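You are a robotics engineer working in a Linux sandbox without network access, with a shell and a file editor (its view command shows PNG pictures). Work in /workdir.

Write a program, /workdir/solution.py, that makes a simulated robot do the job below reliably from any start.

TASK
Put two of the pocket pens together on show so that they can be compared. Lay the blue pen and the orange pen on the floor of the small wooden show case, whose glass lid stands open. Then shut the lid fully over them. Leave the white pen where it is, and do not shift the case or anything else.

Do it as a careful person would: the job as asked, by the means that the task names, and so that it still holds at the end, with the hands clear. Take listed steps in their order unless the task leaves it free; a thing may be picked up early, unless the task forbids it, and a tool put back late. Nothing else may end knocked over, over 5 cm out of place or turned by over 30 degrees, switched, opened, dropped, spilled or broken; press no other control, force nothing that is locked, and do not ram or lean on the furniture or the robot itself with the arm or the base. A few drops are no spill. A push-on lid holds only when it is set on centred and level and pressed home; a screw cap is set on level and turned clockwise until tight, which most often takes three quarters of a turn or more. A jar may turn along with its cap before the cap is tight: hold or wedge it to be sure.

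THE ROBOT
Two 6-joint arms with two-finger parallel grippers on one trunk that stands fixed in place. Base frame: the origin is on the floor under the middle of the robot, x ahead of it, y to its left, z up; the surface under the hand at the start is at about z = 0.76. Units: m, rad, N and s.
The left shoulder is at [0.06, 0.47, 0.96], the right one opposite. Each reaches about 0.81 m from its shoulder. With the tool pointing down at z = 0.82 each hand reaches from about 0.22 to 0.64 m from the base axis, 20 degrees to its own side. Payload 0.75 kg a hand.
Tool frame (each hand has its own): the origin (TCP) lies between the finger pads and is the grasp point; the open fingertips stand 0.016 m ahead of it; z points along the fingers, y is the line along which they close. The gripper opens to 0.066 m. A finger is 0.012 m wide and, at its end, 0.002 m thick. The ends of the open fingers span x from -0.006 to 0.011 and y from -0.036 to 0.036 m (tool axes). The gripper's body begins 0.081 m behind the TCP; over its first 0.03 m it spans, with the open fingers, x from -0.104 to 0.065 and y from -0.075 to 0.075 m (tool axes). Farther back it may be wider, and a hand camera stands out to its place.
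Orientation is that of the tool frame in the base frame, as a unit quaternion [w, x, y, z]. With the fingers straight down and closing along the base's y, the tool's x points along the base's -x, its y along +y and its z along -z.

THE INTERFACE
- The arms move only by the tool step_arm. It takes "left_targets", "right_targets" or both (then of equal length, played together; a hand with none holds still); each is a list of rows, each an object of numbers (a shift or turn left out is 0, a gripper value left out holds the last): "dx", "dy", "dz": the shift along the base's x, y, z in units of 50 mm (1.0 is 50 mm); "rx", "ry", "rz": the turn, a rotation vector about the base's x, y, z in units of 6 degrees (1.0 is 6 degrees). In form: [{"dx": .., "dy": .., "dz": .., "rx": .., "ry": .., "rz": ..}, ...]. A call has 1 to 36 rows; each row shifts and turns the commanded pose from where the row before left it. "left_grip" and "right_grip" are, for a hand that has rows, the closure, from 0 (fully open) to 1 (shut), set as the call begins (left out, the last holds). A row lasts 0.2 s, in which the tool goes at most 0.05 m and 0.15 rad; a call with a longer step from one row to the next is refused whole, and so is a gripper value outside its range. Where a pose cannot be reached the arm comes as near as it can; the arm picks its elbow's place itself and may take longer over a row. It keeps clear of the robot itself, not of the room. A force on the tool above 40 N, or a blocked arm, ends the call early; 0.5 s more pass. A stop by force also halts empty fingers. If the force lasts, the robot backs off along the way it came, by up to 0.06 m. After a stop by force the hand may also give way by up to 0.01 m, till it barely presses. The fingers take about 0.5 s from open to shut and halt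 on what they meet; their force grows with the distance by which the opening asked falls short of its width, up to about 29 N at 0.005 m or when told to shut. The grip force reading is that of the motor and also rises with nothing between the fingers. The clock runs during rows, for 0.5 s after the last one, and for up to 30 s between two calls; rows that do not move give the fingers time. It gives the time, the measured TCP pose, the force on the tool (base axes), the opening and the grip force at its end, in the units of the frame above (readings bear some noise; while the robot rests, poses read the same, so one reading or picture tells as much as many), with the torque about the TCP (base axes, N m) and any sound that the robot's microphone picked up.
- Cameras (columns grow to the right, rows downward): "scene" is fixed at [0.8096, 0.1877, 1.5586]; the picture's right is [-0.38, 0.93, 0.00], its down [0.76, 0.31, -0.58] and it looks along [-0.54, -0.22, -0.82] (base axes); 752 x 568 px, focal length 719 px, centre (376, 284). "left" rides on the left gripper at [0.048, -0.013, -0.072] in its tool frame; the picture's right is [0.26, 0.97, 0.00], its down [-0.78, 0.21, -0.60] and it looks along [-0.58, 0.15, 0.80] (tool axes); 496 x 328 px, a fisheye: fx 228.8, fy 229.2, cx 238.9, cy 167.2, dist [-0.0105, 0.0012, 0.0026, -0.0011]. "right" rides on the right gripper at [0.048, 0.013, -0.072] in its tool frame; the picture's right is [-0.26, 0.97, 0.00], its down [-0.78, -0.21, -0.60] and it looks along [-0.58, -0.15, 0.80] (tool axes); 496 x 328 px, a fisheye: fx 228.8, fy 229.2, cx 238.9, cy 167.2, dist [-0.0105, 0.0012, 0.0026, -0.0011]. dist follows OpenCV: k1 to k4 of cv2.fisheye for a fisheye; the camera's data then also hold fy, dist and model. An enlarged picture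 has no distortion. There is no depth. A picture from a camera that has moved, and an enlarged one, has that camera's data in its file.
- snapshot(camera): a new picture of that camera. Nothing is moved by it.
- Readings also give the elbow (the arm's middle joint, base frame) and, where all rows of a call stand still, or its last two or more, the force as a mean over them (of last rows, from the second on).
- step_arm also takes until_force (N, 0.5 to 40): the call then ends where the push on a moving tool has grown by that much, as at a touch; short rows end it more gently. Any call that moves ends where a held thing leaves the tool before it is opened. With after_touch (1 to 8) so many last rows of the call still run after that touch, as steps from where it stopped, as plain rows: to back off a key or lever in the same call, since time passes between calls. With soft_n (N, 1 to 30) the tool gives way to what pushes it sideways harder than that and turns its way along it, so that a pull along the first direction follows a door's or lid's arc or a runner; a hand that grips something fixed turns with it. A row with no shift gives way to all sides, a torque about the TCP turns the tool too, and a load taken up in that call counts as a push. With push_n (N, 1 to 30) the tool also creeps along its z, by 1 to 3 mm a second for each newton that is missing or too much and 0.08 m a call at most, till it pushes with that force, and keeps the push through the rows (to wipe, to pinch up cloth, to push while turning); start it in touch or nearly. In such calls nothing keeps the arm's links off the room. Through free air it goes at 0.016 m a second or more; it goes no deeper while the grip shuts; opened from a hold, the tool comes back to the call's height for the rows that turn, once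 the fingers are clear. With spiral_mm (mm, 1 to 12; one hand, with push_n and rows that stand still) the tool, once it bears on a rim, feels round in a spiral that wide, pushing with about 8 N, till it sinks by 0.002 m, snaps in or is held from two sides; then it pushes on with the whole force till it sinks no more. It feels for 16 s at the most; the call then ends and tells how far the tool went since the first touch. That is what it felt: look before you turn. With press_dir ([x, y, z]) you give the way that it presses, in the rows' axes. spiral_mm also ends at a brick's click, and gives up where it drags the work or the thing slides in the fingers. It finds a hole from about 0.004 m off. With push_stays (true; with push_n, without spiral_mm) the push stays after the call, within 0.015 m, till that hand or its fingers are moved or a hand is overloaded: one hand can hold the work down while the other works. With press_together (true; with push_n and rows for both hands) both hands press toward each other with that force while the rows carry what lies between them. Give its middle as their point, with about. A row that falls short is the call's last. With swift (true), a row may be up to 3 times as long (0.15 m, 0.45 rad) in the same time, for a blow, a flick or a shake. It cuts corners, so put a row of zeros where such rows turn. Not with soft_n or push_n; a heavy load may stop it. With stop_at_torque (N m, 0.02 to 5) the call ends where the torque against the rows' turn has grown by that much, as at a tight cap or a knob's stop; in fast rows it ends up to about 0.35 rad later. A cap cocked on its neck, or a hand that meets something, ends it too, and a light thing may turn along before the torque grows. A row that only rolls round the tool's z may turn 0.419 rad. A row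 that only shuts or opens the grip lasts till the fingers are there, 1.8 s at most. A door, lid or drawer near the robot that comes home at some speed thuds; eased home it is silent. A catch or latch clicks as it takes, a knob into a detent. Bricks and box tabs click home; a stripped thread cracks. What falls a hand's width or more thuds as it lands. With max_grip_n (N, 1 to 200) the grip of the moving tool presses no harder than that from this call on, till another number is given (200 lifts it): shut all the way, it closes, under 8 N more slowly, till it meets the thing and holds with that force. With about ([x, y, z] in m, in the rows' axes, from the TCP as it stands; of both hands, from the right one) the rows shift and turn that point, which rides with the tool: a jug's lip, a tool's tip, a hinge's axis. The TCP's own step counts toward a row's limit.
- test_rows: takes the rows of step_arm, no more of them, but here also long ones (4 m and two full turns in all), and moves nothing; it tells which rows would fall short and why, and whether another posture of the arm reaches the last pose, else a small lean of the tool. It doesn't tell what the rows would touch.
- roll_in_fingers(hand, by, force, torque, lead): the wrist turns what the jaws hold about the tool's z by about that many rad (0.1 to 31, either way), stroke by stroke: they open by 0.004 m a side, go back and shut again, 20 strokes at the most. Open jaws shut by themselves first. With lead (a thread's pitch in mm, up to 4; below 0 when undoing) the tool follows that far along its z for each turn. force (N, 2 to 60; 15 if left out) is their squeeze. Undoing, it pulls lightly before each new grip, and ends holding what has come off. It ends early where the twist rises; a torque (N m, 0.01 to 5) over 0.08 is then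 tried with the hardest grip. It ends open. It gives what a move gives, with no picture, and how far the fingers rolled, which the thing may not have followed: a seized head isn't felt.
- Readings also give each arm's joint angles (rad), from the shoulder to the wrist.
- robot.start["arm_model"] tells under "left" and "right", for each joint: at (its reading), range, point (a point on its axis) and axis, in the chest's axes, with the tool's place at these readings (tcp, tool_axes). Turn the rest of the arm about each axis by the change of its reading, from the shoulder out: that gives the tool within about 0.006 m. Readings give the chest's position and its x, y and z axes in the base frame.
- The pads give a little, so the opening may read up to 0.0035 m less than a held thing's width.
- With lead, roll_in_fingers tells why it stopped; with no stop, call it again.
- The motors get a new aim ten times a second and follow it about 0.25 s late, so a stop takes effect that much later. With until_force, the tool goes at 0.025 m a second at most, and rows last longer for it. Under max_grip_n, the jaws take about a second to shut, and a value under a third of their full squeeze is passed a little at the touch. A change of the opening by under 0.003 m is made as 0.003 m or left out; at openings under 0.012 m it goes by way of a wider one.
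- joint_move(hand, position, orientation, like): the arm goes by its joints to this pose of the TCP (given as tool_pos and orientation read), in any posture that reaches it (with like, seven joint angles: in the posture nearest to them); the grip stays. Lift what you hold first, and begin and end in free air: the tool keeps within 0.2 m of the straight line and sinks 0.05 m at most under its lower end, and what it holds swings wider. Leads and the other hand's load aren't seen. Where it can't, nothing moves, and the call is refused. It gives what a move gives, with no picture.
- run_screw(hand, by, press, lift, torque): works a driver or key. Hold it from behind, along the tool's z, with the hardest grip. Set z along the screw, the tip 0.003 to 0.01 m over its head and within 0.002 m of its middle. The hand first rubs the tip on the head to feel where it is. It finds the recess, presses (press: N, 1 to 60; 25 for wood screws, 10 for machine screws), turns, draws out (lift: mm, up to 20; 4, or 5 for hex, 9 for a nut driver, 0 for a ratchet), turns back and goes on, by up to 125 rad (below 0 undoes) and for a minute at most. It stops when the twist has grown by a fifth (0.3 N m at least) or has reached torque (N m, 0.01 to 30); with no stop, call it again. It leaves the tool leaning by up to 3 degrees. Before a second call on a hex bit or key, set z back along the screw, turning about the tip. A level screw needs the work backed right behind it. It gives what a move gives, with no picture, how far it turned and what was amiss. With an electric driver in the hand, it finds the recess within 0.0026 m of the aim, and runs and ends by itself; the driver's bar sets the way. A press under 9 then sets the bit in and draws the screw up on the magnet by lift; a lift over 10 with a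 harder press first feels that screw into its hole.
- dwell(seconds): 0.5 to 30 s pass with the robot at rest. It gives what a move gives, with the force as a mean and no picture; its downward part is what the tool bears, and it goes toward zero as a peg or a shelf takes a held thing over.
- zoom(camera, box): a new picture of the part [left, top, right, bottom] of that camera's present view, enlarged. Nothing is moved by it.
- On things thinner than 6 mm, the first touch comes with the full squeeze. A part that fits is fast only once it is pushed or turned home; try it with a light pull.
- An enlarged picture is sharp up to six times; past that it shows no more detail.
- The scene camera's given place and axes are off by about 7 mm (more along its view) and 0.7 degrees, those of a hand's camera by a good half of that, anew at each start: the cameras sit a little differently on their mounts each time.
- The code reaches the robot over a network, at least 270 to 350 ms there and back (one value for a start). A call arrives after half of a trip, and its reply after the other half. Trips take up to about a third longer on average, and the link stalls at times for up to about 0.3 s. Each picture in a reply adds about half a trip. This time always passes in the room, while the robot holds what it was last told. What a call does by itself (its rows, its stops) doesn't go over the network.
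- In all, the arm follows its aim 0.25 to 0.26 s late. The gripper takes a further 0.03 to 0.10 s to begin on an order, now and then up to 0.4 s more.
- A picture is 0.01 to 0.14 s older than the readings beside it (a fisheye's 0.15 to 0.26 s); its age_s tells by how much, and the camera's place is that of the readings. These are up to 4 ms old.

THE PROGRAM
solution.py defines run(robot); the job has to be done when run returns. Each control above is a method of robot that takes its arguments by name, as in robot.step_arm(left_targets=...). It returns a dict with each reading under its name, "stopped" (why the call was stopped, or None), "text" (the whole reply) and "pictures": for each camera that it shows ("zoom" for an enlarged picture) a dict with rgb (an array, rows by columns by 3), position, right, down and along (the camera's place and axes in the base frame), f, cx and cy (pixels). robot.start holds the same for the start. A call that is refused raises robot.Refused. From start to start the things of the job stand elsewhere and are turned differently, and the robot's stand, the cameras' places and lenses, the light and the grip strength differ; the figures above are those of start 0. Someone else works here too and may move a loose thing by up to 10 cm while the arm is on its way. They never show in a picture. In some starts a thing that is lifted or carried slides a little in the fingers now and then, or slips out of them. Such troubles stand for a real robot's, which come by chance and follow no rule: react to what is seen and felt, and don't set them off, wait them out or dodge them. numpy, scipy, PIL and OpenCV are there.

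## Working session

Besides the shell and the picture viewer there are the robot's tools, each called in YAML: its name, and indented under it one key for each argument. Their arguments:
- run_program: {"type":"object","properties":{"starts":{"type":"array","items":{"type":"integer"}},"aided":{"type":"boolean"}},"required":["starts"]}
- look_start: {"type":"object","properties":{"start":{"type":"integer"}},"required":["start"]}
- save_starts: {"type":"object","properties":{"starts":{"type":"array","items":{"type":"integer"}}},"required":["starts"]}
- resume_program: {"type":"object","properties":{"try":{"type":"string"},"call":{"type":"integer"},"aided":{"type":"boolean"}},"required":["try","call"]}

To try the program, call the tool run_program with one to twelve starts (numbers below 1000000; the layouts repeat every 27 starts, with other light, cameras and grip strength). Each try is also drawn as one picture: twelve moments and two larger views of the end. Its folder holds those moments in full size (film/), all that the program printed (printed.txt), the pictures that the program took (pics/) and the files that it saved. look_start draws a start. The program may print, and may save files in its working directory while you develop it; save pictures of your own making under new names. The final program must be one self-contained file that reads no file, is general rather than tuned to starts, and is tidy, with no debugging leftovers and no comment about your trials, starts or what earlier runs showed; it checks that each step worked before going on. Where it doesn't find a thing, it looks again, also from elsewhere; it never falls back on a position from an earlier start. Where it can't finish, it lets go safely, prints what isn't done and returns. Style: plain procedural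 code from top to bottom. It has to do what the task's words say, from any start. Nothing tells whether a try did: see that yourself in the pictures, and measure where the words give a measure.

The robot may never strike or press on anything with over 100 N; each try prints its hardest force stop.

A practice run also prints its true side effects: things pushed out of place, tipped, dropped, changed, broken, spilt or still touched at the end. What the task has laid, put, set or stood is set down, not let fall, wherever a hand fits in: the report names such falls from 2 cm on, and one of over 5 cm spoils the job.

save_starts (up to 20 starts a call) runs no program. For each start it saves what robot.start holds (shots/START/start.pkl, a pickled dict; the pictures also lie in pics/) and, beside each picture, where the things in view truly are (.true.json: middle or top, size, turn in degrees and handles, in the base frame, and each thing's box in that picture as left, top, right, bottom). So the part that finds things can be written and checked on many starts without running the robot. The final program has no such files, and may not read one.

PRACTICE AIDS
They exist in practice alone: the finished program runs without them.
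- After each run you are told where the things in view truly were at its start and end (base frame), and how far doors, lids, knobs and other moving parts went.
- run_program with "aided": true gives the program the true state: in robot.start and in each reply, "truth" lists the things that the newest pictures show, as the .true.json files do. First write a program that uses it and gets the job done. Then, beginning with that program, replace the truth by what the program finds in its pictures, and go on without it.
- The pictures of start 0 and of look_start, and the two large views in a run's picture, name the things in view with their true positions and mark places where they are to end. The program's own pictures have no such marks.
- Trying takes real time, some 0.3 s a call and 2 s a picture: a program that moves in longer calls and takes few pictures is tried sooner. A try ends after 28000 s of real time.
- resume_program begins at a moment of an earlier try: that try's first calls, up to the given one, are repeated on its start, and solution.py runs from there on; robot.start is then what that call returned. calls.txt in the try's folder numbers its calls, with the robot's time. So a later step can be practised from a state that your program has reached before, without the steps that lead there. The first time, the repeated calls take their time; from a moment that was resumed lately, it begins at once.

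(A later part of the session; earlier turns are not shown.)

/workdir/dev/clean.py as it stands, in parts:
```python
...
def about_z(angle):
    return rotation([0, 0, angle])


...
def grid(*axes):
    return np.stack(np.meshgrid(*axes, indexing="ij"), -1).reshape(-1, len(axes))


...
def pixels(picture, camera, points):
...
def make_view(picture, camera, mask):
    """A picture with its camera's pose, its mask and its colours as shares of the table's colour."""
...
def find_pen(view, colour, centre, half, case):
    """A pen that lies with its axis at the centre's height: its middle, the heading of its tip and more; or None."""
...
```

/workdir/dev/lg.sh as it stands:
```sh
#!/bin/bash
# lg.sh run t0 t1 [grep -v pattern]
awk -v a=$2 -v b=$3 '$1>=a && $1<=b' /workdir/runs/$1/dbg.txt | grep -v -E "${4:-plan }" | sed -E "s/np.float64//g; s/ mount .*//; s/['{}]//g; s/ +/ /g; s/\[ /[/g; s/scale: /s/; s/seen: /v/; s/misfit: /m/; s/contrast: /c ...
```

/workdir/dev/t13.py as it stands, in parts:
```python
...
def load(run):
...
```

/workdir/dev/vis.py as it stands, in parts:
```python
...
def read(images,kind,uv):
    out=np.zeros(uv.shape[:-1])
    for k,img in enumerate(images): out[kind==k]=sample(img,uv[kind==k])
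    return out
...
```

run_program:
  starts: [1,6,9,10,0,12]
  aided: true

```text
start 1: the program ran to its end; ended at 264 s after 130 calls; force stops 1, the hardest at 40 N; side effects: capsule was pushed out of place; picture: runs/020_start1/film.png
truly, at the start (base frame, m): blue slider pen middle [0.353, 0.219, 0.765], turned 60.0 degrees; show case floor top [0.33, 0.061, 0.766], turned -90.0 degrees; orange slider pen middle [0.37, -0.157, 0.765], turned 27.0 degrees; show case lid middle [0.401, 0.061, 0.843], turned to 100.0 degrees (shut 0.0, open 100.0); blue pen thumb slider middle [0.358, 0.228, 0.772], slid to 0.0 (shut 0.0, open 0.008); white pen thumb slider middle [0.338, 0.301, 0.772], slid to 0.0 (shut 0.0, open 0.008); white slider pen middle [0.328, 0.301, 0.765], turned 0.0 degrees; orange pen thumb slider middle [0.379, -0.152, 0.772], slid to 0.0 (shut 0.0, open 0.008); show case middle [0.33, 0.061, 0.773], turned -90.0 degrees; carabiner gate middle [0.506, -0.18, 0.767], turned to -0.0 degrees (shut 0.0, open 32.0); capsule cap middle [0.52, -0.247, 0.802], turned -90.0 degrees; steel carabiner middle [0.519, -0.179, 0.767], turned -82.0 degrees; pill capsule middle [0.52, -0.247, 0.782], turned -90.0 degrees; striped linen tea towel middle [0.691, 0.2, 0.761], its own corners [[0.481, 0.505, 0.761], [0.484, -0.095, 0.761], [0.907, -0.099, 0.761], [0.904, 0.501, 0.762]], 100% lying open; yellow fob light middle [0.517, -0.289, 0.768], turned -29.0 degrees; felt tray middle [0.565, -0.232, 0.768], turned -90.0 degrees
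truly, at the end (base frame, m): blue slider pen middle [0.313, 0.059, 0.771], turned 90.0 degrees; show case floor top [0.33, 0.061, 0.766], turned -90.0 degrees; orange slider pen middle [0.363, 0.063, 0.771], turned 90.0 degrees; show case lid middle [0.329, 0.061, 0.79], turned to -0.0 degrees (shut 0.0, open 100.0); white pen thumb slider middle [0.338, 0.301, 0.772], slid to 0.0 (shut 0.0, open 0.008); white slider pen middle [0.328, 0.301, 0.765], turned 0.0 degrees; yellow fob light middle [0.518, -0.289, 0.768], turned -29.0 degrees; carabiner gate middle [0.507, -0.18, 0.767], turned to -0.0 degrees (shut 0.0, open 32.0); test pad middle [0.562, -0.418, 0.764], turned -93.0 degrees; steel carabiner middle [0.519, -0.179, 0.767], turned -82.0 degrees; capsule cap middle [0.594, -0.236, 0.802], turned -72.0 degrees; felt tray middle [0.565, -0.232, 0.768], turned -90.0 degrees; brass whistle middle [0.59, -0.3, 0.769], turned -6.0 degrees; orange pen thumb slider middle [0.363, 0.073, 0.778], slid to 0.0 (shut 0.0, open 0.008); blue pen thumb slider middle [0.313, 0.069, 0.778], slid to 0.0 (shut 0.0, open 0.008); pill capsule middle [0.594, -0.236, 0.782], turned -72.0 degrees
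truly, parts that move: show case lid turns from 0 (shut) to 100 (open) degrees: 100 at the start, -0 to 100 on the way, -0 at the end; blue pen thumb slider slides from 0 (shut) to 8 (open) mm: 0 at the start, 0 to 0 on the way, 0 at the end; white pen thumb slider slides from 0 (shut) to 8 (open) mm: 0 at the start, 0 to 0 on the way, 0 at the end; orange pen thumb slider slides from 0 (shut) to 8 (open) mm: 0 at the start, 0 to 0 on the way, 0 at the end; carabiner gate turns from 0 (shut) to 32 (open) degrees: -0 at the start, -0 to -0 on the way, -0 at the end; tare key slides from 0 (shut) to 2 (open) mm: -0 at the start, -0 to -0 on the way, -0 at the end; turntable key slides from 0 (shut) to 2 (open) mm: -0 at the start, -0 to -0 on the way, -0 at the end; fob light button slides from 0 (shut) to 2 (open) mm: -0 at the start, -0 to -0 on the way, -0 at the end
Trying again: the blue pen is not where it was
Trying again: the right arm was stopped: stopped in row 3 (right hand): the force on the tool passed its limit at 40 N (the readings are from after the stop); the commanded pose is now the measured one
Trying again: the orange pen is not where it was
Both pens lie in the case and its lid is shut.

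start 6: the program ran to its end; ended at 187 s after 98 calls; force stops 0; side effects: none; picture: runs/020_start6/film.png
truly, at the start (base frame, m): blue slider pen middle [0.39, 0.194, 0.765], turned -11.0 degrees; show case floor top [0.38, -0.009, 0.766], turned -90.0 degrees; orange slider pen middle [0.372, -0.2, 0.765], turned 65.0 degrees; show case lid middle [0.451, -0.009, 0.843], turned to 100.0 degrees (shut 0.0, open 100.0); white slider pen middle [0.378, 0.231, 0.765], turned 0.0 degrees; show case middle [0.38, -0.009, 0.773], turned -90.0 degrees; orange pen thumb slider middle [0.376, -0.191, 0.772], slid to 0.0 (shut 0.0, open 0.008); tare key middle [0.576, 0.316, 0.777], slid to -0.0 (shut 0.0, open 0.002)
truly, at the end (base frame, m): blue slider pen middle [0.369, -0.002, 0.772], turned -90.0 degrees; show case floor top [0.379, -0.009, 0.766], turned -90.0 degrees; orange slider pen middle [0.401, -0.01, 0.771], turned 89.0 degrees; show case lid middle [0.379, -0.009, 0.79], turned to -0.0 degrees (shut 0.0, open 100.0); white slider pen middle [0.378, 0.231, 0.765], turned 0.0 degrees; capsule cap middle [0.57, -0.497, 0.802], turned -90.0 degrees; tare key middle [0.576, 0.316, 0.777], slid to -0.0 (shut 0.0, open 0.002); steel carabiner middle [0.569, -0.429, 0.767], turned -82.0 degrees; scale power key middle [0.58, 0.384, 0.777], slid to -0.0 (shut 0.0, open 0.002); pill capsule middle [0.57, -0.497, 0.782], turned -90.0 degrees; yellow fob light middle [0.567, -0.539, 0.768], turned -29.0 degrees; pocket scale middle [0.622, 0.348, 0.769], turned -93.0 degrees; felt tray middle [0.615, -0.482, 0.768], turned -90.0 degrees; check weight middle [0.645, 0.44, 0.772], turned -90.0 degrees; brass whistle middle [0.64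, -0.55, 0.769], turned -6.0 degrees; orange pen thumb slider middle [0.401, 0.0, 0.778], slid to 0.0 (shut 0.0, open 0.008)
truly, parts that move: show case lid turns from 0 (shut) to 100 (open) degrees: 100 at the start, -0 to 100 on the way, -0 at the end; orange pen thumb slider slides from 0 (shut) to 8 (open) mm: 0 at the start, 0 to 0 on the way, 0 at the end; tare key slides from 0 (shut) to 2 (open) mm: -0 at the start, -0 to -0 on the way, -0 at the end; scale power key slides from 0 (shut) to 2 (open) mm: -0 at the start, -0 to -0 on the way, -0 at the end; white pen thumb slider slides from 0 (shut) to 8 (open) mm: 0 at the start, 0 to 0 on the way, 0 at the end; blue pen thumb slider slides from 0 (shut) to 8 (open) mm: 0 at the start, 0 to 0 on the way, 0 at the end; caliper slider slides from 0 (shut) to 150 (open) mm: -0 at the start, -0 to -0 on the way, -0 at the end; lifting lever turns from 0 (shut) to 38 (open) degrees: -0 at the start, -0 to -0 on the way, -0 at the end
Trying again: the orange pen is not where it was
Both pens lie in the case and its lid is shut.

start 9: the program ran to its end; ended at 239 s after 121 calls; force stops 0; side effects: none; picture: runs/020_start9/film.png
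truly, at the start (base frame, m): blue slider pen middle [0.36, 0.206, 0.765], turned -68.0 degrees; show case floor top [0.38, 0.066, 0.766], turned -90.0 degrees; orange slider pen middle [0.353, -0.148, 0.765], turned 49.0 degrees; show case lid middle [0.451, 0.066, 0.843], turned to 100.0 degrees (shut 0.0, open 100.0); orange pen thumb slider middle [0.359, -0.14, 0.772], slid to 0.0 (shut 0.0, open 0.008); blue pen thumb slider middle [0.364, 0.196, 0.772], slid to 0.0 (shut 0.0, open 0.008); show case middle [0.38, 0.066, 0.773], turned -90.0 degrees; white pen thumb slider middle [0.388, 0.306, 0.772], slid to 0.0 (shut 0.0, open 0.008); white slider pen middle [0.378, 0.306, 0.765], turned 0.0 degrees; carabiner gate middle [0.556, -0.23, 0.767], turned to -0.0 degrees (shut 0.0, open 32.0); steel carabiner middle [0.569, -0.229, 0.767], turned -82.0 degrees; capsule cap middle [0.57, -0.297, 0.802], turned -90.0 degrees; pill capsule middle [0.57, -0.297, 0.782], turned -90.0 degrees; felt tray middle [0.615, -0.282, 0.768], turned -90.0 degrees; yellow fob light middle [0.567, -0.339, 0.768], turned -29.0 degrees; fob light button middle [0.576, -0.344, 0.773], slid to -0.0 (shut 0.0, open 0.002)
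truly, at the end (base frame, m): blue slider pen middle [0.363, 0.062, 0.771], turned -90.0 degrees; show case floor top [0.38, 0.066, 0.766], turned -90.0 degrees; orange slider pen middle [0.403, 0.075, 0.771], turned 92.0 degrees; show case lid middle [0.379, 0.066, 0.79], turned to -0.0 degrees (shut 0.0, open 100.0); white pen thumb slider middle [0.388, 0.306, 0.772], slid to 0.0 (shut 0.0, open 0.008); white slider pen middle [0.378, 0.306, 0.765], turned 0.0 degrees; capsule cap middle [0.57, -0.297, 0.802], turned -90.0 degrees; pill capsule middle [0.57, -0.297, 0.782], turned -90.0 degrees; yellow fob light middle [0.567, -0.339, 0.768], turned -29.0 degrees; orange pen thumb slider middle [0.402, 0.085, 0.778], slid to 0.0 (shut 0.0, open 0.008); steel carabiner middle [0.569, -0.229, 0.767], turned -82.0 degrees; test pad middle [0.612, -0.468, 0.764], turned -93.0 degrees; show case middle [0.38, 0.066, 0.773], turned -90.0 degrees; blue pen thumb slider middle [0.363, 0.052, 0.778], slid to 0.0 (shut 0.0, open 0.008); felt tray middle [0.615, -0.282, 0.768], turned -90.0 degrees; brass whistle middle [0.64, -0.35, 0.769], turned -6.0 degrees
truly, parts that move: show case lid turns from 0 (shut) to 100 (open) degrees: 100 at the start, -0 to 100 on the way, -0 at the end; orange pen thumb slider slides from 0 (shut) to 8 (open) mm: 0 at the start, 0 to 0 on the way, 0 at the end; blue pen thumb slider slides from 0 (shut) to 8 (open) mm: 0 at the start, 0 to 0 on the way, 0 at the end; white pen thumb slider slides from 0 (shut) to 8 (open) mm: 0 at the start, 0 to 0 on the way, 0 at the end; carabiner gate turns from 0 (shut) to 32 (open) degrees: -0 at the start, -0 to -0 on the way, -0 at the end; fob light button slides from 0 (shut) to 2 (open) mm: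 -0 at the start, -0 to -0 on the way, -0 at the end; tare key slides from 0 (shut) to 2 (open) mm: -0 at the start, -0 to -0 on the way, -0 at the end; scale power key slides from 0 (shut) to 2 (open) mm: -0 at the start, -0 to -0 on the way, -0 at the end
Trying again: the blue pen is not where it was
Trying again: the orange pen has moved
Both pens lie in the case and its lid is shut.

start 10: the program ran to its end; ended at 249 s after 139 calls; force stops 0; side effects: none; picture: runs/020_start10/film.png
truly, at the start (base frame, m): blue slider pen middle [0.313, 0.161, 0.765], turned -10.0 degrees; show case floor top [0.38, 0.024, 0.766], turned -90.0 degrees; orange slider pen middle [0.473, -0.147, 0.765], turned -57.0 degrees; show case lid middle [0.451, 0.024, 0.843], turned to 100.0 degrees (shut 0.0, open 100.0); blue pen thumb slider middle [0.323, 0.16, 0.772], slid to 0.0 (shut 0.0, open 0.008); white pen thumb slider middle [0.388, 0.264, 0.772], slid to 0.0 (shut 0.0, open 0.008); white slider pen middle [0.378, 0.264, 0.765], turned 0.0 degrees; show case middle [0.38, 0.024, 0.773], turned -90.0 degrees; orange pen thumb slider middle [0.479, -0.156, 0.772], slid to 0.0 (shut 0.0, open 0.008); pocket scale middle [0.622, 0.248, 0.769], turned -93.0 degrees
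truly, at the end (base frame, m): blue slider pen middle [0.362, 0.022, 0.771], turned -90.0 degrees; show case floor top [0.38, 0.024, 0.766], turned -90.0 degrees; orange slider pen middle [0.398, 0.027, 0.772], turned -89.0 degrees; show case lid middle [0.379, 0.024, 0.79], turned to -0.0 degrees (shut 0.0, open 100.0); white pen thumb slider middle [0.388, 0.264, 0.772], slid to 0.0 (shut 0.0, open 0.008); white slider pen middle [0.378, 0.264, 0.765], turned 0.0 degrees; tare key middle [0.576, 0.216, 0.777], slid to -0.0 (shut 0.0, open 0.002); steel carabiner middle [0.569, -0.529, 0.767], turned -82.0 degrees; capsule cap middle [0.57, -0.597, 0.802], turned -90.0 degrees; pocket scale middle [0.622, 0.248, 0.769], turned -93.0 degrees; blue pen thumb slider middle [0.362, 0.011, 0.778], slid to 0.0 (shut 0.0, open 0.008); pill capsule middle [0.57, -0.597, 0.782], turned -90.0 degrees; orange pen thumb slider middle [0.393, 0.016, 0.769], slid to 0.0 (shut 0.0, open 0.008); show case middle [0.38, 0.024, 0.773], turned -90.0 degrees
truly, parts that move: show case lid turns from 0 (shut) to 100 (open) degrees: 100 at the start, -0 to 100 on the way, -0 at the end; blue pen thumb slider slides from 0 (shut) to 8 (open) mm: 0 at the start, 0 to 0 on the way, 0 at the end; white pen thumb slider slides from 0 (shut) to 8 (open) mm: 0 at the start, 0 to 0 on the way, 0 at the end; orange pen thumb slider slides from 0 (shut) to 8 (open) mm: 0 at the start, 0 to 0.2 on the way, 0 at the end; tare key slides from 0 (shut) to 2 (open) mm: -0 at the start, -0 to -0 on the way, -0 at the end; caliper slider slides from 0 (shut) to 150 (open) mm: -0 at the start, -0 to -0 on the way, -0 at the end; lifting lever turns from 0 (shut) to 38 (open) degrees: -0 at the start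, -0 to -0 on the way, -0 at the end
Trying again: the case has been moved
Trying again: the right arm was stopped: stopped in row 5 (right hand): the held thing left the tool; the commanded pose is now the measured one
Both pens lie in the case and its lid is shut.

start 0: the program ran to its end; ended at 221 s after 125 calls; force stops 0; side effects: none; picture: runs/020_start0/film.png
truly, at the start (base frame, m): blue slider pen middle [0.48, 0.213, 0.765], turned 6.0 degrees; show case floor top [0.43, -0.06, 0.766], turned -90.0 degrees; orange slider pen middle [0.464, -0.201, 0.765], turned 125.0 degrees; show case lid middle [0.501, -0.06, 0.843], turned to 100.0 degrees (shut 0.0, open 100.0); orange pen thumb slider middle [0.458, -0.192, 0.772], slid to 0.0 (shut 0.0, open 0.008); show case middle [0.43, -0.06, 0.773], turned -90.0 degrees; white slider pen middle [0.428, 0.18, 0.765], turned 0.0 degrees; white pen thumb slider middle [0.438, 0.18, 0.772], slid to 0.0 (shut 0.0, open 0.008); carabiner gate middle [0.606, -0.38, 0.767], turned to -0.0 degrees (shut 0.0, open 32.0); steel carabiner middle [0.619, -0.379, 0.767], turned -82.0 degrees; blue pen thumb slider middle [0.49, 0.214, 0.772], slid to 0.0 (shut 0.0, open 0.008); capsule cap middle [0.62, -0.447, 0.802], turned -90.0 degrees; pill capsule middle [0.62, -0.447, 0.782], turned -90.0 degrees; felt tray middle [0.665, -0.432, 0.768], turned -90.0 degrees
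truly, at the end (base frame, m): blue slider pen middle [0.408, -0.066, 0.771], turned -91.0 degrees; show case floor top [0.43, -0.06, 0.766], turned -90.0 degrees; orange slider pen middle [0.446, -0.049, 0.771], turned 92.0 degrees; show case lid middle [0.429, -0.06, 0.79], turned to -0.0 degrees (shut 0.0, open 100.0); white pen thumb slider middle [0.438, 0.18, 0.772], slid to 0.0 (shut 0.0, open 0.008); white slider pen middle [0.428, 0.18, 0.765], turned 0.0 degrees; capsule cap middle [0.62, -0.447, 0.802], turned -90.0 degrees; carabiner gate middle [0.606, -0.38, 0.767], turned to -0.0 degrees (shut 0.0, open 32.0); pill capsule middle [0.62, -0.447, 0.782], turned -90.0 degrees; steel carabiner middle [0.619, -0.379, 0.767], turned -82.0 degrees; blue pen thumb slider middle [0.402, -0.076, 0.775], slid to 0.0 (shut 0.0, open 0.008); yellow fob light middle [0.617, -0.489, 0.768], turned -29.0 degrees; show case middle [0.43, -0.06, 0.773], turned -90.0 degrees; felt tray middle [0.665, -0.432, 0.768], turned -90.0 degrees; orange pen thumb slider middle [0.445, -0.039, 0.778], slid to 0.0 (shut 0.0, open 0.008)
truly, parts that move: show case lid turns from 0 (shut) to 100 (open) degrees: 100 at the start, -0 to 100 on the way, -0 at the end; orange pen thumb slider slides from 0 (shut) to 8 (open) mm: 0 at the start, 0 to 0 on the way, 0 at the end; white pen thumb slider slides from 0 (shut) to 8 (open) mm: 0 at the start, 0 to 0 on the way, 0 at the end; carabiner gate turns from 0 (shut) to 32 (open) degrees: -0 at the start, -0 to -0 on the way, -0 at the end; blue pen thumb slider slides from 0 (shut) to 8 (open) mm: 0 at the start, 0 to 0 on the way, 0 at the end; lifting lever turns from 0 (shut) to 38 (open) degrees: -0 at the start, -0 to -0 on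 the way, -0 at the end
Trying again: the case has been moved
Both pens lie in the case and its lid is shut.

start 12: the program ran to its end; ended at 199 s after 105 calls; force stops 0; side effects: none; picture: runs/020_start12/film.png
truly, at the start (base frame, m): blue slider pen middle [0.482, 0.216, 0.765], turned -129.0 degrees; show case floor top [0.445, 0.05, 0.766], turned -90.0 degrees; orange slider pen middle [0.358, -0.158, 0.765], turned -54.0 degrees; show case lid middle [0.516, 0.05, 0.843], turned to 100.0 degrees (shut 0.0, open 100.0); orange pen thumb slider middle [0.364, -0.167, 0.772], slid to 0.0 (shut 0.0, open 0.008); show case middle [0.445, 0.05, 0.773], turned -90.0 degrees; blue pen thumb slider middle [0.476, 0.208, 0.772], slid to 0.0 (shut 0.0, open 0.008); white slider pen middle [0.443, 0.29, 0.765], turned 0.0 degrees; white pen thumb slider middle [0.453, 0.29, 0.772], slid to 0.0 (shut 0.0, open 0.008); carabiner gate middle [0.556, -0.33, 0.767], turned to -0.0 degrees (shut 0.0, open 32.0); steel carabiner middle [0.569, -0.329, 0.767], turned -82.0 degrees; capsule cap middle [0.57, -0.397, 0.802], turned -90.0 degrees
truly, at the end (base frame, m): blue slider pen middle [0.429, 0.049, 0.771], turned -89.0 degrees; show case floor top [0.448, 0.051, 0.766], turned -90.0 degrees; orange slider pen middle [0.473, 0.063, 0.771], turned -88.0 degrees; show case lid middle [0.447, 0.051, 0.79], turned to -0.0 degrees (shut 0.0, open 100.0); white slider pen middle [0.443, 0.29, 0.765], turned 0.0 degrees; white pen thumb slider middle [0.453, 0.29, 0.772], slid to 0.0 (shut 0.0, open 0.008); capsule cap middle [0.57, -0.397, 0.802], turned -90.0 degrees; pill capsule middle [0.57, -0.397, 0.782], turned -90.0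 degrees; carabiner gate middle [0.556, -0.33, 0.767], turned to -0.0 degrees (shut 0.0, open 32.0); steel carabiner middle [0.569, -0.329, 0.767], turned -82.0 degrees; yellow fob light middle [0.567, -0.439, 0.768], turned -29.0 degrees; felt tray middle [0.615, -0.382, 0.768], turned -90.0 degrees; pocket scale middle [0.622, 0.448, 0.769], turned -93.0 degrees; blue pen thumb slider middle [0.429, 0.038, 0.778], slid to 0.0 (shut 0.0, open 0.008); show case middle [0.448, 0.051, 0.773], turned -90.0 degrees; brass whistle middle [0.64, -0.449, 0.769], turned -6.0 degrees
truly, parts that move: show case lid turns from 0 (shut) to 100 (open) degrees: 100 at the start, -0 to 100 on the way, -0 at the end; orange pen thumb slider slides from 0 (shut) to 8 (open) mm: 0 at the start, 0 to 0 on the way, 0 at the end; blue pen thumb slider slides from 0 (shut) to 8 (open) mm: 0 at the start, 0 to 0 on the way, 0 at the end; white pen thumb slider slides from 0 (shut) to 8 (open) mm: 0 at the start, 0 to 0 on the way, 0 at the end; carabiner gate turns from 0 (shut) to 32 (open) degrees: -0 at the start, -0 to -0 on the way, -0 at the end; tare key slides from 0 (shut) to 2 (open) mm: -0 at the start, -0 to -0 on the way, -0 at the end; scale power key slides from 0 (shut) to 2 (open) mm: -0 at the start, -0 to -0 on the way, -0 at the end; lifting lever turns from 0 (shut) to 38 (open) degrees: -0 at the start, -0 to -0 on the way, -0 at the end
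Trying again: the case has been moved
Both pens lie in the case and its lid is shut.
```

```bash
cd /workdir && grep -n -E "STAGED|PRINT|STOPPED" runs/020_start1/dbg.txt | cut -c1-140; dev/lg.sh 020_start1 95 175 "xxx" | head -70
```

```text
13:  14.6 STAGED far blue
18:  19.9 PRINT Trying again: the blue pen is not where it was
82:  98.8 STAGED far orange
106: 127.1 STOPPED stopped in row 3 (right hand): the force on the tool passed its limit at 40 N (the readings are from after the stop); the
107: 128.5 PRINT Trying again: the right arm was stopped: stopped in row 3 (right hand): the force on the tool passed its limit at 40 N (the
126: 151.1 PRINT Trying again: the orange pen is not where it was
201: 263.7 PRINT Both pens lie in the case and its lid is shut.
 98.8 move r 1 [311.3 17. 875. ] [90.5 10. -10. ] err [0.9 -2.3 -5.4] [0.4 -2. 0.6] F [-8.5, -21.1, -1.0] op 0.0659 
 98.8 view 8 right [go_over_case, inspect_case]
 98.8 calibrate True [8.7 -11.6 0.9] [1.6 3.2 -6. ]
 98.8 find blue [-16.3 -2. 11.1] 91 s0.98, v1.0, m0.02, c0.16, likeness: 0.29 true [-17. -2. 11. 90. 0.]
 98.8 find orange None
 98.8 STAGED far orange
 98.8 plan right orange 17.6 [77.5 15. 0. ] 0.01
 105.1 move r 1 [436.5 -283.9 845.5] [77.5 15. 0. ] err [-0.1 6.7 5.8] [-0.2 1.4 0. ] F [7.1, 3.8, 2.0] op 0.0659 
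 106.3 move r 1 [436.5 -283.9 845.5] [77.5 15. 0. ] err [-3.5 -1.5 -14. ] [0.2 -0.8 1.5] F [4.0, 2.8, 6.2] op 0.0659 
 107.6 move r 1 [436.5 -283.9 845.5] [77.5 15. 0. ] err [-0.1 -0.2 3.7] [0.1 -0.2 -0.1] F [-2.5, -2.4, -9.7] op 0.0659 
 107.6 view 9 right [look_for_pen, look_for_pen]
 107.6 find orange [225.1 -360.5 5.5] 174 s1.34, v1.0, m0.31, c0.12, likeness: -0.24 true [40. -218. 5. 27. 0.]
 107.6 find white [201.1 -266.5 5.5] 102 true [-2. 240. 5. 0. 0.]
 107.6 plan right orange 16.4 [-6.3 15. 0. ] 0.01
 113.6 move r 1 [507.8 -297.5 845.5] [-6.3 15. 0. ] err [-1.7 -1.9 -4.5] [0.1 -1. -1.9] F [-14.1, -8.0, 1.2] op 0.0659 
 113.6 view 10 right [look_for_pen, look_for_pen]
 113.6 find orange [203.3 -361.9 5.5] 153 s0.76, v1.0, m0.51, c0.1, likeness: -0.43 true [40. -218. 5. 27. 0.]
 113.6 find white [201.3 -257.9 5.5] 102 true [-2. 240. 5. 0. 0.]
 113.6 plan right orange 16.1 [-27.5 15. 0. ] 0.01
 117.8 move r 1 [491.8 -279.9 845.5] [-27.5 15. 0. ] err [0.9 -0.2 1.1] [-0.2 0.3 -0.7] F [-13.2, -9.8, 1.0] op 0.0659 
 117.8 view 11 right [look_for_pen, look_for_pen]
 117.8 find orange [181.3 -349.8 5.5] 151 s0.76, v1.0, m0.46, c0.1, likeness: -0.39 true [40. -218. 5. 27. 0.]
 117.8 find white [193.3 -227.8 5.5] 108 true [-2. 240. 5. 0. 0.]
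 117.8 plan right orange 16.1 [-29.2 15. 0. ] 0.01
 121.8 move r 1 [470.5 -266.4 845.5] [-29.2 15. 0. ] err [4.9 0.4 3.4] [0.2 0.7 0.5] F [15.5, 9.7, -4.6] op 0.0659 
 121.8 view 12 right [look_for_pen, look_for_pen]
 121.8 find orange [261.3 -323.8 5.5] 0 s1.04, v0.4, m0.09, c0.14, likeness: 0.16 true [40. -218. 5. 27. 0.]
 121.8 find white [173.3 -193.8 5.5] 18 true [-2. 240. 5. 0. 0.]
 127.1 move r 1 [586.9 -266.5 803.9] [-0. 15. 0.] err [1.6 5.3 21.6] [-0.6 1.2 1.4] F [-21.2, -7.9, 19.7] op 0.03 
 127.1 STOPPED stopped in row 3 (right hand): the force on the tool passed its limit at 40 N (the readings are from after the stop); the commanded pose is now the measure
 128.5 PRINT Trying again: the right arm was stopped: stopped in row 3 (right hand): the force on the tool passed its limit at 40 N (the readings are from after the stop)
 130.6 move r 1 [585.9 -260.6 875. ] [-0.1 16.9 1.6] err [-2. -0.8 -5.4] [0.2 -0.8 -0.3] F [-3.2, -1.9, -8.9] op 0.03 
 130.6 plan left orange -843.6 [0. 30. -20.] 0.025
 130.6 plan right orange 16.6 [-0. 15. 0.] 0.01
 130.6 case [335.8 57.1 760. ] (array([-0.2, -0.1, 0. ]), (-0.1))
 138.9 move r 1 [311.3 17. 875. ] [90.5 10. -10. ] err [0.9 -2.4 -1.6] [0.2 0.1 1.3] F [-9.0, -20.8, -0.5] op 0.03 
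 140.3 view 13 right [go_over_case, inspect_case]
 140.3 calibrate True [8.9 -11.8 1.6] [1.4 3.5 -5.9]
 140.3 find blue [-16.5 -1. 11.1] 91 s0.98, v1.0, m0.03, c0.16, likeness: 0.28 true [-17. -2. 11. 90. 0.]
 140.3 find orange None
 140.3 plan right orange 16.6 [-0. 15. 0.] 0.01
 147.4 move r 2 [543.7 -266.5 845.5] [-0. 15. 0.] err [-2. 2. -2.2] [-0.2 -0.4 -2. ] F [-16.2, -8.6, 0.7] op 0.0659 
 147.4 view 14 right [look_for_pen, look_for_pen]
 147.4 find orange [271.7 -366.2 5.5] 354 s0.8, v1.0, m0.75, c0.1, likeness: -0.65 true [40. -218. 5. 27. 0.]
 147.4 find white [204.6 -253.7 5.5] 108 true [-2. 240. 5. 0. 0.]
 147.4 plan right orange 16.5 [-6. 15. 0.] 0.01
 151.1 move r 1 [587.3 -318.8 845.5] [-6. 15. 0.] err [-0.6 -0.3 3.6] [-0.5 0.1 0. ] F [-18.8, -6.8, 0.2] op 0.0659 
 151.1 view 15 right [look_for_pen, look_for_pen]
 151.1 find orange None
 151.1 PRINT Trying again: the orange pen is not where it was
 154.1 move r 1 [581.6 -318.5 898.4] [-6.4 15.1 0. ] err [3.9 0.8 1.2] [0.4 0.2 0.2] F [-2.6, -1.6, -8.2] op 0.0659 
 154.1 find orange [42.2 -219. 5.5] 27 s1.02, v1.0, m0.07, c0.28, likeness: 0.48 true [40. -218. 5. 27. 0.]
 154.1 plan left orange -202.6 [-152.7 5. 20. ] 0.01
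 154.1 plan right orange 17.0 [27.3 15. 0. ] 0.01
 154.1 case [335.8 57.2 760. ] (array([-0.2, -0.1, 0. ]), (-0.1))
 164.6 move r 1 [311.3 17. 875. ] [90.5 10. -10. ] err [0.9 -5.2 -3.2] [0. 0. 1.6] F [-8.4, -19.9, 0.0] op 0.0659 
 164.6 view 16 right [go_over_case, inspect_case]
 164.6 calibrate True [9.2 -11.7 1.5] [1.5 3.7 -5.9]
 164.6 find blue [-16.3 -1.5 11.1] 91 s1.0, v1.0, m0.03, c0.16, likeness: 0.3 true [-17. -2. 11. 90. 0.]
 164.6 find orange None
 164.6 plan right orange 17.0 [27.3 15. 0. ] 0.01
 170.2 move r 1 [330.6 -186.3 845.5] [27.3 15. 0. ] err [0.1 4.4 3. ] [-0.1 1. -1.3] F [7.9, 13.1, -4.6] op 0.0659 
 170.2 view 17 right [look_for_pen, look_for_pen]
 170.2 find orange [40.1 -217.7 5.5] 28 s0.98, v1.0, m0.11, c0.26, likeness: 0.41 true [40. -218. 5. 27. 0.]
 170.2 find white [172.4 -278.9 5.5] 36 true [-2. 240. 5. 0. 0.]
 170.2 plan right orange 17.0 [27.9 15. 0. ] 0.01
```

View /workdir/runs/020_start1/film.png

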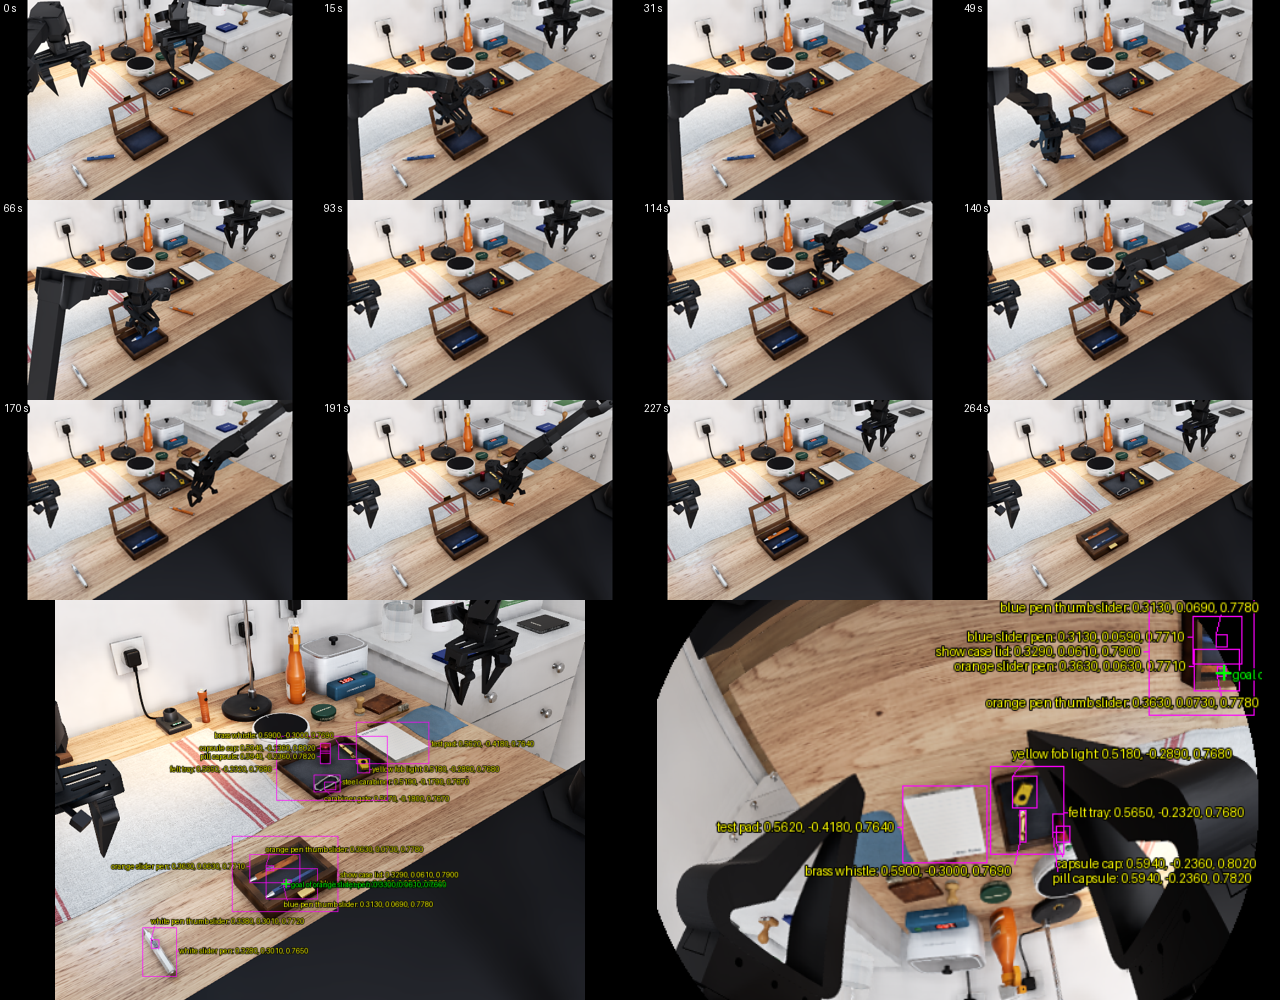

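```bash
cd /workdir && cat > dev/t40.py <<'E'
import re,glob,numpy as np
rows=[]
for f in sorted(glob.glob('runs/0[12][0-9]_start*/dbg.txt')):
    L=open(f).read().split('\n'); tag=None
    for l in L:
        if ' view ' in l: tag=l
        m=re.search(r"find (blue|orange) \[([^\]]*)\] (-?\d+) (\{.*\}) true \[([^\]]*)\]",l)
        if m and tag and 'look_for_pen' in tag and l.split()[0]==tag.split()[0]:
            p=np.array(m[2].split(),float); t=np.array(m[5].split(),float); d=eval(m[4])
            lk=2*d['contrast']-d['misfit']-abs(d['scale']-1)/2
            rows.append((f.split('/')[1],l.split()[0],m[1],np.linalg.norm((p-t[:3])[:2]),lk,d['contrast'],d['misfit'],d['scale'],d['seen'],t[2]))
T=[r for r in rows if r[3]<20]; F=[r for r in rows if r[3]>=20]
print(len(T),len(F))
A=np.array([r[4:] for r in T]); print(np.percentile(A,[0,1,5,25,50,95,100],axis=0).round(2))
for r in sorted(T,key=lambda r:r[4])[:25]: print('T',r[:3],np.round(r[3:],2))
for r in F: print('F',r[:3],np.round(r[3:],2))
E
python3 dev/t40.py
```

```text
326 51
[[-1.40e-01  1.00e-01  0.00e+00  7.80e-01  6.00e-01  5.00e+00]
 [-5.00e-02  1.00e-01  1.00e-02  7.80e-01  9.10e-01  5.00e+00]
 [ 2.00e-02  1.30e-01  2.00e-02  8.80e-01  1.00e+00  5.00e+00]
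 [ 2.30e-01  1.70e-01  5.00e-02  9.60e-01  1.00e+00  5.00e+00]
 [ 3.80e-01  2.40e-01  7.00e-02  1.00e+00  1.00e+00  5.00e+00]
 [ 5.20e-01  3.10e-01  2.10e-01  1.16e+00  1.00e+00  2.20e+01]
 [ 6.10e-01  3.20e-01  2.90e-01  1.34e+00  1.00e+00  2.30e+01]]
T ('010_start22', '215.1', 'orange') [16.93 -0.14  0.11  0.28  0.84  1.    5.  ]
T ('010_start24', '167.1', 'orange') [11.16 -0.09  0.15  0.29  0.8   1.    5.  ]
T ('010_start24', '132.2', 'orange') [10.24 -0.08  0.15  0.28  0.8   1.    5.  ]
T ('010_start24', '368.9', 'orange') [11.7  -0.05  0.16  0.26  0.78  1.    5.  ]
T ('010_start24', '355.3', 'orange') [11.63 -0.04  0.1   0.24  1.    1.    5.  ]
T ('010_start24', '186.1', 'orange') [ 1.58 -0.03  0.1   0.22  0.98  1.    5.  ]
T ('010_start24', '228.9', 'orange') [ 5.98 -0.03  0.14  0.25  0.88  1.    5.  ]
T ('010_start24', '291.3', 'orange') [ 1.32 -0.02  0.1   0.21  0.98  1.    5.  ]
T ('010_start24', '294.2', 'orange') [ 6.58 -0.02  0.14  0.24  0.88  1.    5.  ]
T ('010_start24', '84.9', 'orange') [ 7.9  -0.01  0.14  0.23  0.88  1.    5.  ]
T ('010_start24', '205.9', 'orange') [ 1.127e+01 -1.000e-02  1.600e-01  2.300e-01  8.000e-01  1.000e+00
  5.000e+00]
T ('010_start24', '326.4', 'orange') [ 6.55 -0.01  0.14  0.23  0.88  1.    5.  ]
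T ('010_start24', '259.3', 'orange') [1.46 0.   0.11 0.21 0.98 1.   5.  ]
T ('010_start24', '117.2', 'orange') [1.057e+01 1.000e-02 1.100e-01 2.000e-01 9.800e-01 1.000e+00 5.000e+00]
T ('010_start24', '189.0', 'orange') [6.84 0.01 0.14 0.21 0.88 1.   5.  ]
T ('010_start24', '262.3', 'orange') [6.21 0.01 0.14 0.21 0.88 1.   5.  ]
T ('010_start24', '120.2', 'orange') [1.52 0.02 0.13 0.23 0.98 1.   5.  ]
T ('010_start24', '323.4', 'orange') [1.25 0.02 0.1  0.18 1.   1.   5.  ]
T ('010_start24', '152.5', 'orange') [1.61 0.03 0.11 0.19 1.   1.   5.  ]
T ('010_start24', '226.0', 'orange') [1.49 0.03 0.11 0.19 1.   1.   5.  ]
T ('013_start18', '169.4', 'blue') [ 7.82  0.04  0.14  0.15  0.82  1.   11.  ]
T ('010_start24', '235.2', 'orange') [6.52 0.06 0.16 0.2  0.88 1.   5.  ]
T ('016_start33', '144.6', 'blue') [16.2   0.07  0.14  0.04  1.34  1.   23.  ]
T ('010_start22', '179.7', 'orange') [12.69  0.07  0.14  0.19  0.96  1.    5.  ]
T ('010_start24', '300.6', 'orange') [6.02 0.07 0.16 0.19 0.88 1.   5.  ]
F ('010_start22', '19.3', 'blue') [24.78  0.35  0.26  0.09  1.16  1.    5.  ]
F ('010_start22', '187.3', 'orange') [55.35  0.3   0.23  0.08  1.16  0.65  5.  ]
F ('010_start22', '212.3', 'orange') [21.82 -0.33  0.07  0.35  0.76  1.    5.  ]
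F ('010_start22', '218.2', 'orange') [24.43 -0.24  0.1   0.32  0.76  1.    5.  ]
F ('010_start22', '223.6', 'orange') [25.88 -0.29  0.1   0.37  0.76  1.    5.  ]
F ('010_start24', '101.7', 'orange') [49.75 -0.09  0.16  0.29  0.76  0.8   5.  ]
F ('010_start24', '136.9', 'orange') [37.49  0.3   0.24  0.11  0.86  0.64  5.  ]
F ('010_start24', '170.5', 'orange') [40.75  0.31  0.24  0.12  0.9   0.62  5.  ]
F ('010_start24', '210.5', 'orange') [40.53  0.34  0.24  0.09  0.9   0.64  5.  ]
F ('010_start24', '243.6', 'orange') [38.92  0.23  0.24  0.19  0.88  0.65  5.  ]
F ('010_start24', '275.4', 'orange') [39.05  0.28  0.24  0.14  0.88  0.64  5.  ]
F ('010_start24', '307.7', 'orange') [38.37  0.25  0.24  0.16  0.86  0.63  5.  ]
F ('010_start24', '339.9', 'orange') [43.47  0.22  0.23  0.2   0.92  0.69  5.  ]
F ('013_start12', '66.9', 'blue') [20.83  0.23  0.16  0.06  0.94  1.   23.  ]
F ('013_start12', '73.6', 'blue') [22.78  0.21  0.16  0.08  0.94  1.   23.  ]
F ('013_start12', '101.5', 'blue') [22.33  0.23  0.16  0.06  0.94  1.   23.  ]
F ('013_start12', '137.4', 'blue') [22.6   0.25  0.17  0.07  0.96  1.   23.  ]
F ('013_start12', '144.1', 'blue') [22.52  0.25  0.17  0.07  0.96  1.   23.  ]
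F ('013_start12', '171.0', 'blue') [23.52  0.25  0.17  0.07  0.96  1.   22.  ]
F ('013_start12', '177.7', 'blue') [23.93  0.26  0.17  0.06  0.96  1.   22.  ]
F ('013_start12', '209.4', 'blue') [22.76  0.23  0.17  0.08  0.94  1.   22.  ]
F ('013_start12', '216.0', 'blue') [23.12  0.27  0.18  0.07  0.96  1.   22.  ]
F ('013_start12', '247.3', 'blue') [22.55  0.23  0.17  0.08  0.94  1.   22.  ]
F ('013_start12', '283.4', 'blue') [23.08  0.27  0.18  0.07  0.96  1.   22.  ]
F ('013_start12', '290.0', 'blue') [24.96  0.24  0.17  0.08  0.96  1.   22.  ]
F ('013_start12', '320.5', 'blue') [22.52  0.25  0.18  0.09  0.96  1.   22.  ]
F ('013_start12', '327.1', 'blue') [21.88  0.31  0.19  0.06  0.98  1.   22.  ]
F ('013_start12', '353.6', 'blue') [21.34  0.24  0.18  0.09  0.94  1.   22.  ]
F ('013_start12', '360.4', 'blue') [22.92  0.25  0.18  0.09  0.96  1.   22.  ]
F ('013_start12', '390.0', 'blue') [21.66  0.25  0.18  0.09  0.96  1.   22.  ]
F ('013_start12', '396.6', 'blue') [23.49  0.24  0.17  0.08  0.96  1.   22.  ]
F ('013_start12', '423.1', 'blue') [20.96  0.25  0.18  0.09  0.96  1.   21.  ]
F ('013_start12', '429.7', 'blue') [23.3   0.24  0.17  0.08  0.96  1.   21.  ]
F ('013_start12', '460.9', 'blue') [21.31  0.25  0.18  0.09  0.96  1.   21.  ]
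F ('013_start12', '467.5', 'blue') [23.44  0.23  0.16  0.07  0.96  1.   21.  ]
F ('013_start17', '83.8', 'orange') [ 3.6154e+02 -4.0000e-02  1.0000e-01  1.2000e-01  1.2400e+00  9.9000e-01
  5.0000e+00]
F ('013_start17', '89.8', 'orange') [4.0052e+02 7.0000e-02 2.6000e-01 2.8000e-01 1.3400e+00 1.0000e+00
 5.0000e+00]
F ('013_start17', '93.5', 'orange') [ 4.5571e+02 -5.0000e-02  1.8000e-01  2.4000e-01  1.3400e+00  1.0000e+00
  5.0000e+00]
F ('016_start3', '133.4', 'blue') [22.63  0.1   0.19  0.11  1.34  1.   23.  ]
F ('016_start3', '136.2', 'blue') [7.433e+01 3.700e-01 2.300e-01 4.000e-02 9.000e-01 8.600e-01 2.300e+01]
F ('016_start3', '179.9', 'blue') [7.539e+01 3.500e-01 2.100e-01 3.000e-02 1.080e+00 1.000e+00 2.200e+01]
F ('016_start3', '275.8', 'blue') [26.31  0.37  0.32  0.1   1.34  1.   19.  ]
F ('016_start3', '288.2', 'blue') [28.6   0.31  0.32  0.16  1.34  1.   19.  ]
F ('017_start21', '131.4', 'orange') [20.81  0.29  0.25  0.04  1.34  1.   22.  ]
F ('017_start21', '139.2', 'orange') [20.82  0.24  0.24  0.07  1.34  1.   22.  ]
F ('020_start1', '107.6', 'orange') [ 2.336e+02 -2.400e-01  1.200e-01  3.100e-01  1.340e+00  1.000e+00
  5.000e+00]
F ('020_start1', '113.6', 'orange') [ 2.1766e+02 -4.3000e-01  1.0000e-01  5.1000e-01  7.6000e-01  1.0000e+00
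  5.0000e+00]
F ('020_start1', '117.8', 'orange') [ 1.9323e+02 -3.8000e-01  1.0000e-01  4.6000e-01  7.6000e-01  1.0000e+00
  5.0000e+00]
F ('020_start1', '121.8', 'orange') [2.4529e+02 1.7000e-01 1.4000e-01 9.0000e-02 1.0400e+00 4.0000e-01
 5.0000e+00]
F ('020_start1', '147.4', 'orange') [ 2.7504e+02 -6.5000e-01  1.0000e-01  7.5000e-01  8.0000e-01  1.0000e+00
  5.0000e+00]
F ('020_start9', '121.2', 'orange') [24.5   0.03  0.11  0.09  0.8   0.33  5.  ]
```

```bash
cd /workdir && nproc && cat > dev/t41.py <<'E'
import sys,glob,pickle,numpy as np,cv2
sys.path.insert(0,'dev'); import clean as S
from multiprocessing import Pool
def one(f):
    out=[]
    try: V=pickle.load(open(f,'rb'))
    except Exception: return out
    for i,v in enumerate(V):
        if 'look_for_pen' not in v['tag'] or not v['case']: continue
        w=v['view']; view=S.make_view(w,w['camera'],w['mask']); far=v['reply'][v['hand']+'_opening']>0.05
        tc=v['truth'].get('show case')
        if not tc: continue
        off=np.r_[(v['case']['origin']-tc['centre'])[:2],0]
        best=None
        for col in S.COLOURS:
            t=v['truth'].get(col+' slider pen')
            if t and (best is None or np.linalg.norm(t['centre']-view['camera'][1])<best[0]): best=np.linalg.norm(t['centre']-view['camera'][1]),col,t
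        if not best or best[0]>0.3: continue
        _,col,t=best; c=np.array(t['centre'])+off
        if c[2]>0.774: continue
        half=0.13 if far else 0.04
        p=S.find_pen(view,col,c,(half,half),v['case'])
        key=(f.split('/')[1],i,col,far)
        g=lambda p:[np.linalg.norm((p['centre']-c)[:2])*1000,p['likeness'],p['contrast'],p['misfit'],p['scale'],p['seen']]
        out.append(('T',key,g(p) if p else None))
        if far:
            m=view['mask'].copy(); pts=c+S.grid([-.07,.07],[-.014,.014],[-.006,0.012])@S.about_z(t['yaw']*S.DEG).T
            hull=np.zeros(m.shape,np.uint8); cv2.fillConvexPoly(hull,cv2.convexHull(np.round(S.pixels(view,view['camera'],pts)).astype(np.int32)),1)
            sh=view['shares'].copy(); sh[hull>0]=1
            p=S.find_pen(dict(view,shares=sh),col,c,(half,half),v['case'])
            out.append(('F',key,g(p) if p else None))
    return out
if __name__=='__main__':
    with Pool(4) as P: R=sum(P.map(one,sorted(glob.glob('runs/0[012][0-9]_start*/views.pkl'))),[])
    pickle.dump(R,open('/tmp/t41.pkl','wb'))
    np.set_printoptions(suppress=True,precision=2,linewidth=200)
    for far in (True,False):
        T=[r for r in R if r[0]=='T' and r[1][3]==far]; print('far' if far else 'near',len(T),'none',[r[1] for r in T if not r[2]])
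        T=[r for r in T if r[2]]; print(np.percentile([r[2] for r in T],[0,1,5,50,95,100],axis=0))
        for r in sorted(T,key=lambda r:r[2][1])[:8]: print(r[1],np.array(r[2]))
    F=[r for r in R if r[0]=='F']; print('false',len(F),sum(r[2] is not None for r in F))
    for r in sorted([r for r in F if r[2]],key=lambda r:-r[2][1])[:14]: print(r[1],np.array(r[2]))
E
time python3 dev/t41.py
```

```text
2
far 219 none [('006_start2', 45, 'blue', True), ('008_start19', 8, 'blue', True), ('008_start19', 9, 'blue', True), ('008_start19', 10, 'blue', True), ('008_start19', 11, 'blue', True), ('013_start17', 8, 'orange', True), ('013_start17', 9, 'blue', True), ('013_start17', 10, 'blue', True), ('020_start1', 1, 'blue', True), ('020_start1', 15, 'orange', True), ('020_start6', 8, 'orange', True)]
[[  0.08  -0.47   0.07   0.01   0.76   0.31]
 [  0.2   -0.38   0.08   0.02   0.76   0.31]
 [  0.9    0.16   0.14   0.04   0.94   0.32]
 [  5.19   0.37   0.24   0.09   1.     1.  ]
 [ 15.56   0.48   0.29   0.18   1.08   1.  ]
 [225.96   0.61   0.32   0.51   1.16   1.  ]]
('020_start1', 10, 'orange', True) [217.92  -0.47   0.08   0.51   0.76   1.  ]
('020_start1', 11, 'orange', True) [193.85  -0.43   0.07   0.45   0.76   1.  ]
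('020_start1', 14, 'orange', True) [225.96  -0.39   0.09   0.44   0.76   1.  ]
('020_start1', 12, 'orange', True) [193.33  -0.36   0.08   0.39   0.76   1.  ]
('020_start1', 9, 'orange', True) [53.64 -0.01  0.11  0.19  0.94  0.33]
('013_start18', 37, 'orange', True) [9.5  0.06 0.08 0.1  1.02 0.93]
('006_start2', 47, 'blue', True) [14.86  0.07  0.14  0.19  0.98  0.36]
('010_start22', 20, 'orange', True) [13.52  0.08  0.12  0.14  0.94  1.  ]
near 160 none [('016_start3', 5, 'orange', False), ('016_start3', 6, 'orange', False), ('016_start3', 8, 'orange', False), ('020_start9', 11, 'orange', False)]
[[ 0.15 -0.47  0.07  0.    0.76  0.52]
 [ 0.36  0.17  0.15  0.    0.79  0.73]
 [ 0.96  0.3   0.19  0.01  0.96  0.92]
 [ 3.98  0.45  0.26  0.04  1.02  1.  ]
 [14.28  0.55  0.3   0.09  1.12  1.  ]
 [39.34  0.62  0.32  0.53  1.16  1.  ]]
('013_start18', 38, 'orange', False) [39.34 -0.47  0.07  0.53  0.82  0.52]
('010_start22', 23, 'orange', False) [16.92  0.08  0.13  0.16  0.94  1.  ]
('010_start24', 19, 'orange', False) [1.25 0.25 0.18 0.09 1.04 1.  ]
('010_start24', 25, 'orange', False) [1.2  0.26 0.18 0.09 1.02 1.  ]
('016_start15', 5, 'blue', False) [19.95  0.26  0.25  0.16  0.84  0.59]
('017_start3', 6, 'orange', False) [17.57  0.27  0.21  0.03  0.76  0.93]
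('010_start24', 63, 'orange', False) [1.65 0.29 0.18 0.08 1.   1.  ]
('008_start19', 12, 'orange', False) [3.75 0.3  0.2  0.07 1.06 1.  ]
false 219 27
('013_start16', 11, 'orange', True) [185.35   0.22   0.13   0.03   1.     0.4 ]
('011_start9', 14, 'blue', True) [25.96  0.12  0.13  0.07  1.16  1.  ]
('020_start12', 7, 'orange', True) [115.58   0.08   0.13   0.11   1.12   0.87]
('016_start12', 11, 'orange', True) [120.97   0.07   0.09   0.1    1.04   0.7 ]
('013_start20', 1, 'blue', True) [168.73   0.06   0.07   0.     0.86   1.  ]
('017_start12', 12, 'orange', True) [119.08   0.06   0.09   0.09   1.06   0.69]
('016_start3', 24, 'orange', True) [81.03  0.06  0.06  0.02  0.9   0.5 ]
('017_start26', 7, 'orange', True) [192.2    0.06   0.07   0.05   0.94   1.  ]
('011_start12', 7, 'orange', True) [121.69   0.05   0.09   0.1    1.04   0.73]
('017_start3', 10, 'orange', True) [85.35  0.05  0.07  0.06  0.92  0.63]
('011_start9', 13, 'blue', True) [23.95  0.01  0.1   0.08  1.22  1.  ]
('008_start3', 8, 'orange', True) [87.49  0.    0.07  0.1   0.94  0.62]
('007_start0', 13, 'orange', True) [121.97  -0.12   0.09   0.22   1.14   1.  ]
('007_start0', 10, 'orange', True) [123.96  -0.12   0.09   0.23   1.12   1.  ]
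real	1m49.133s
user	3m27.696s
sys	0m5.494s
```

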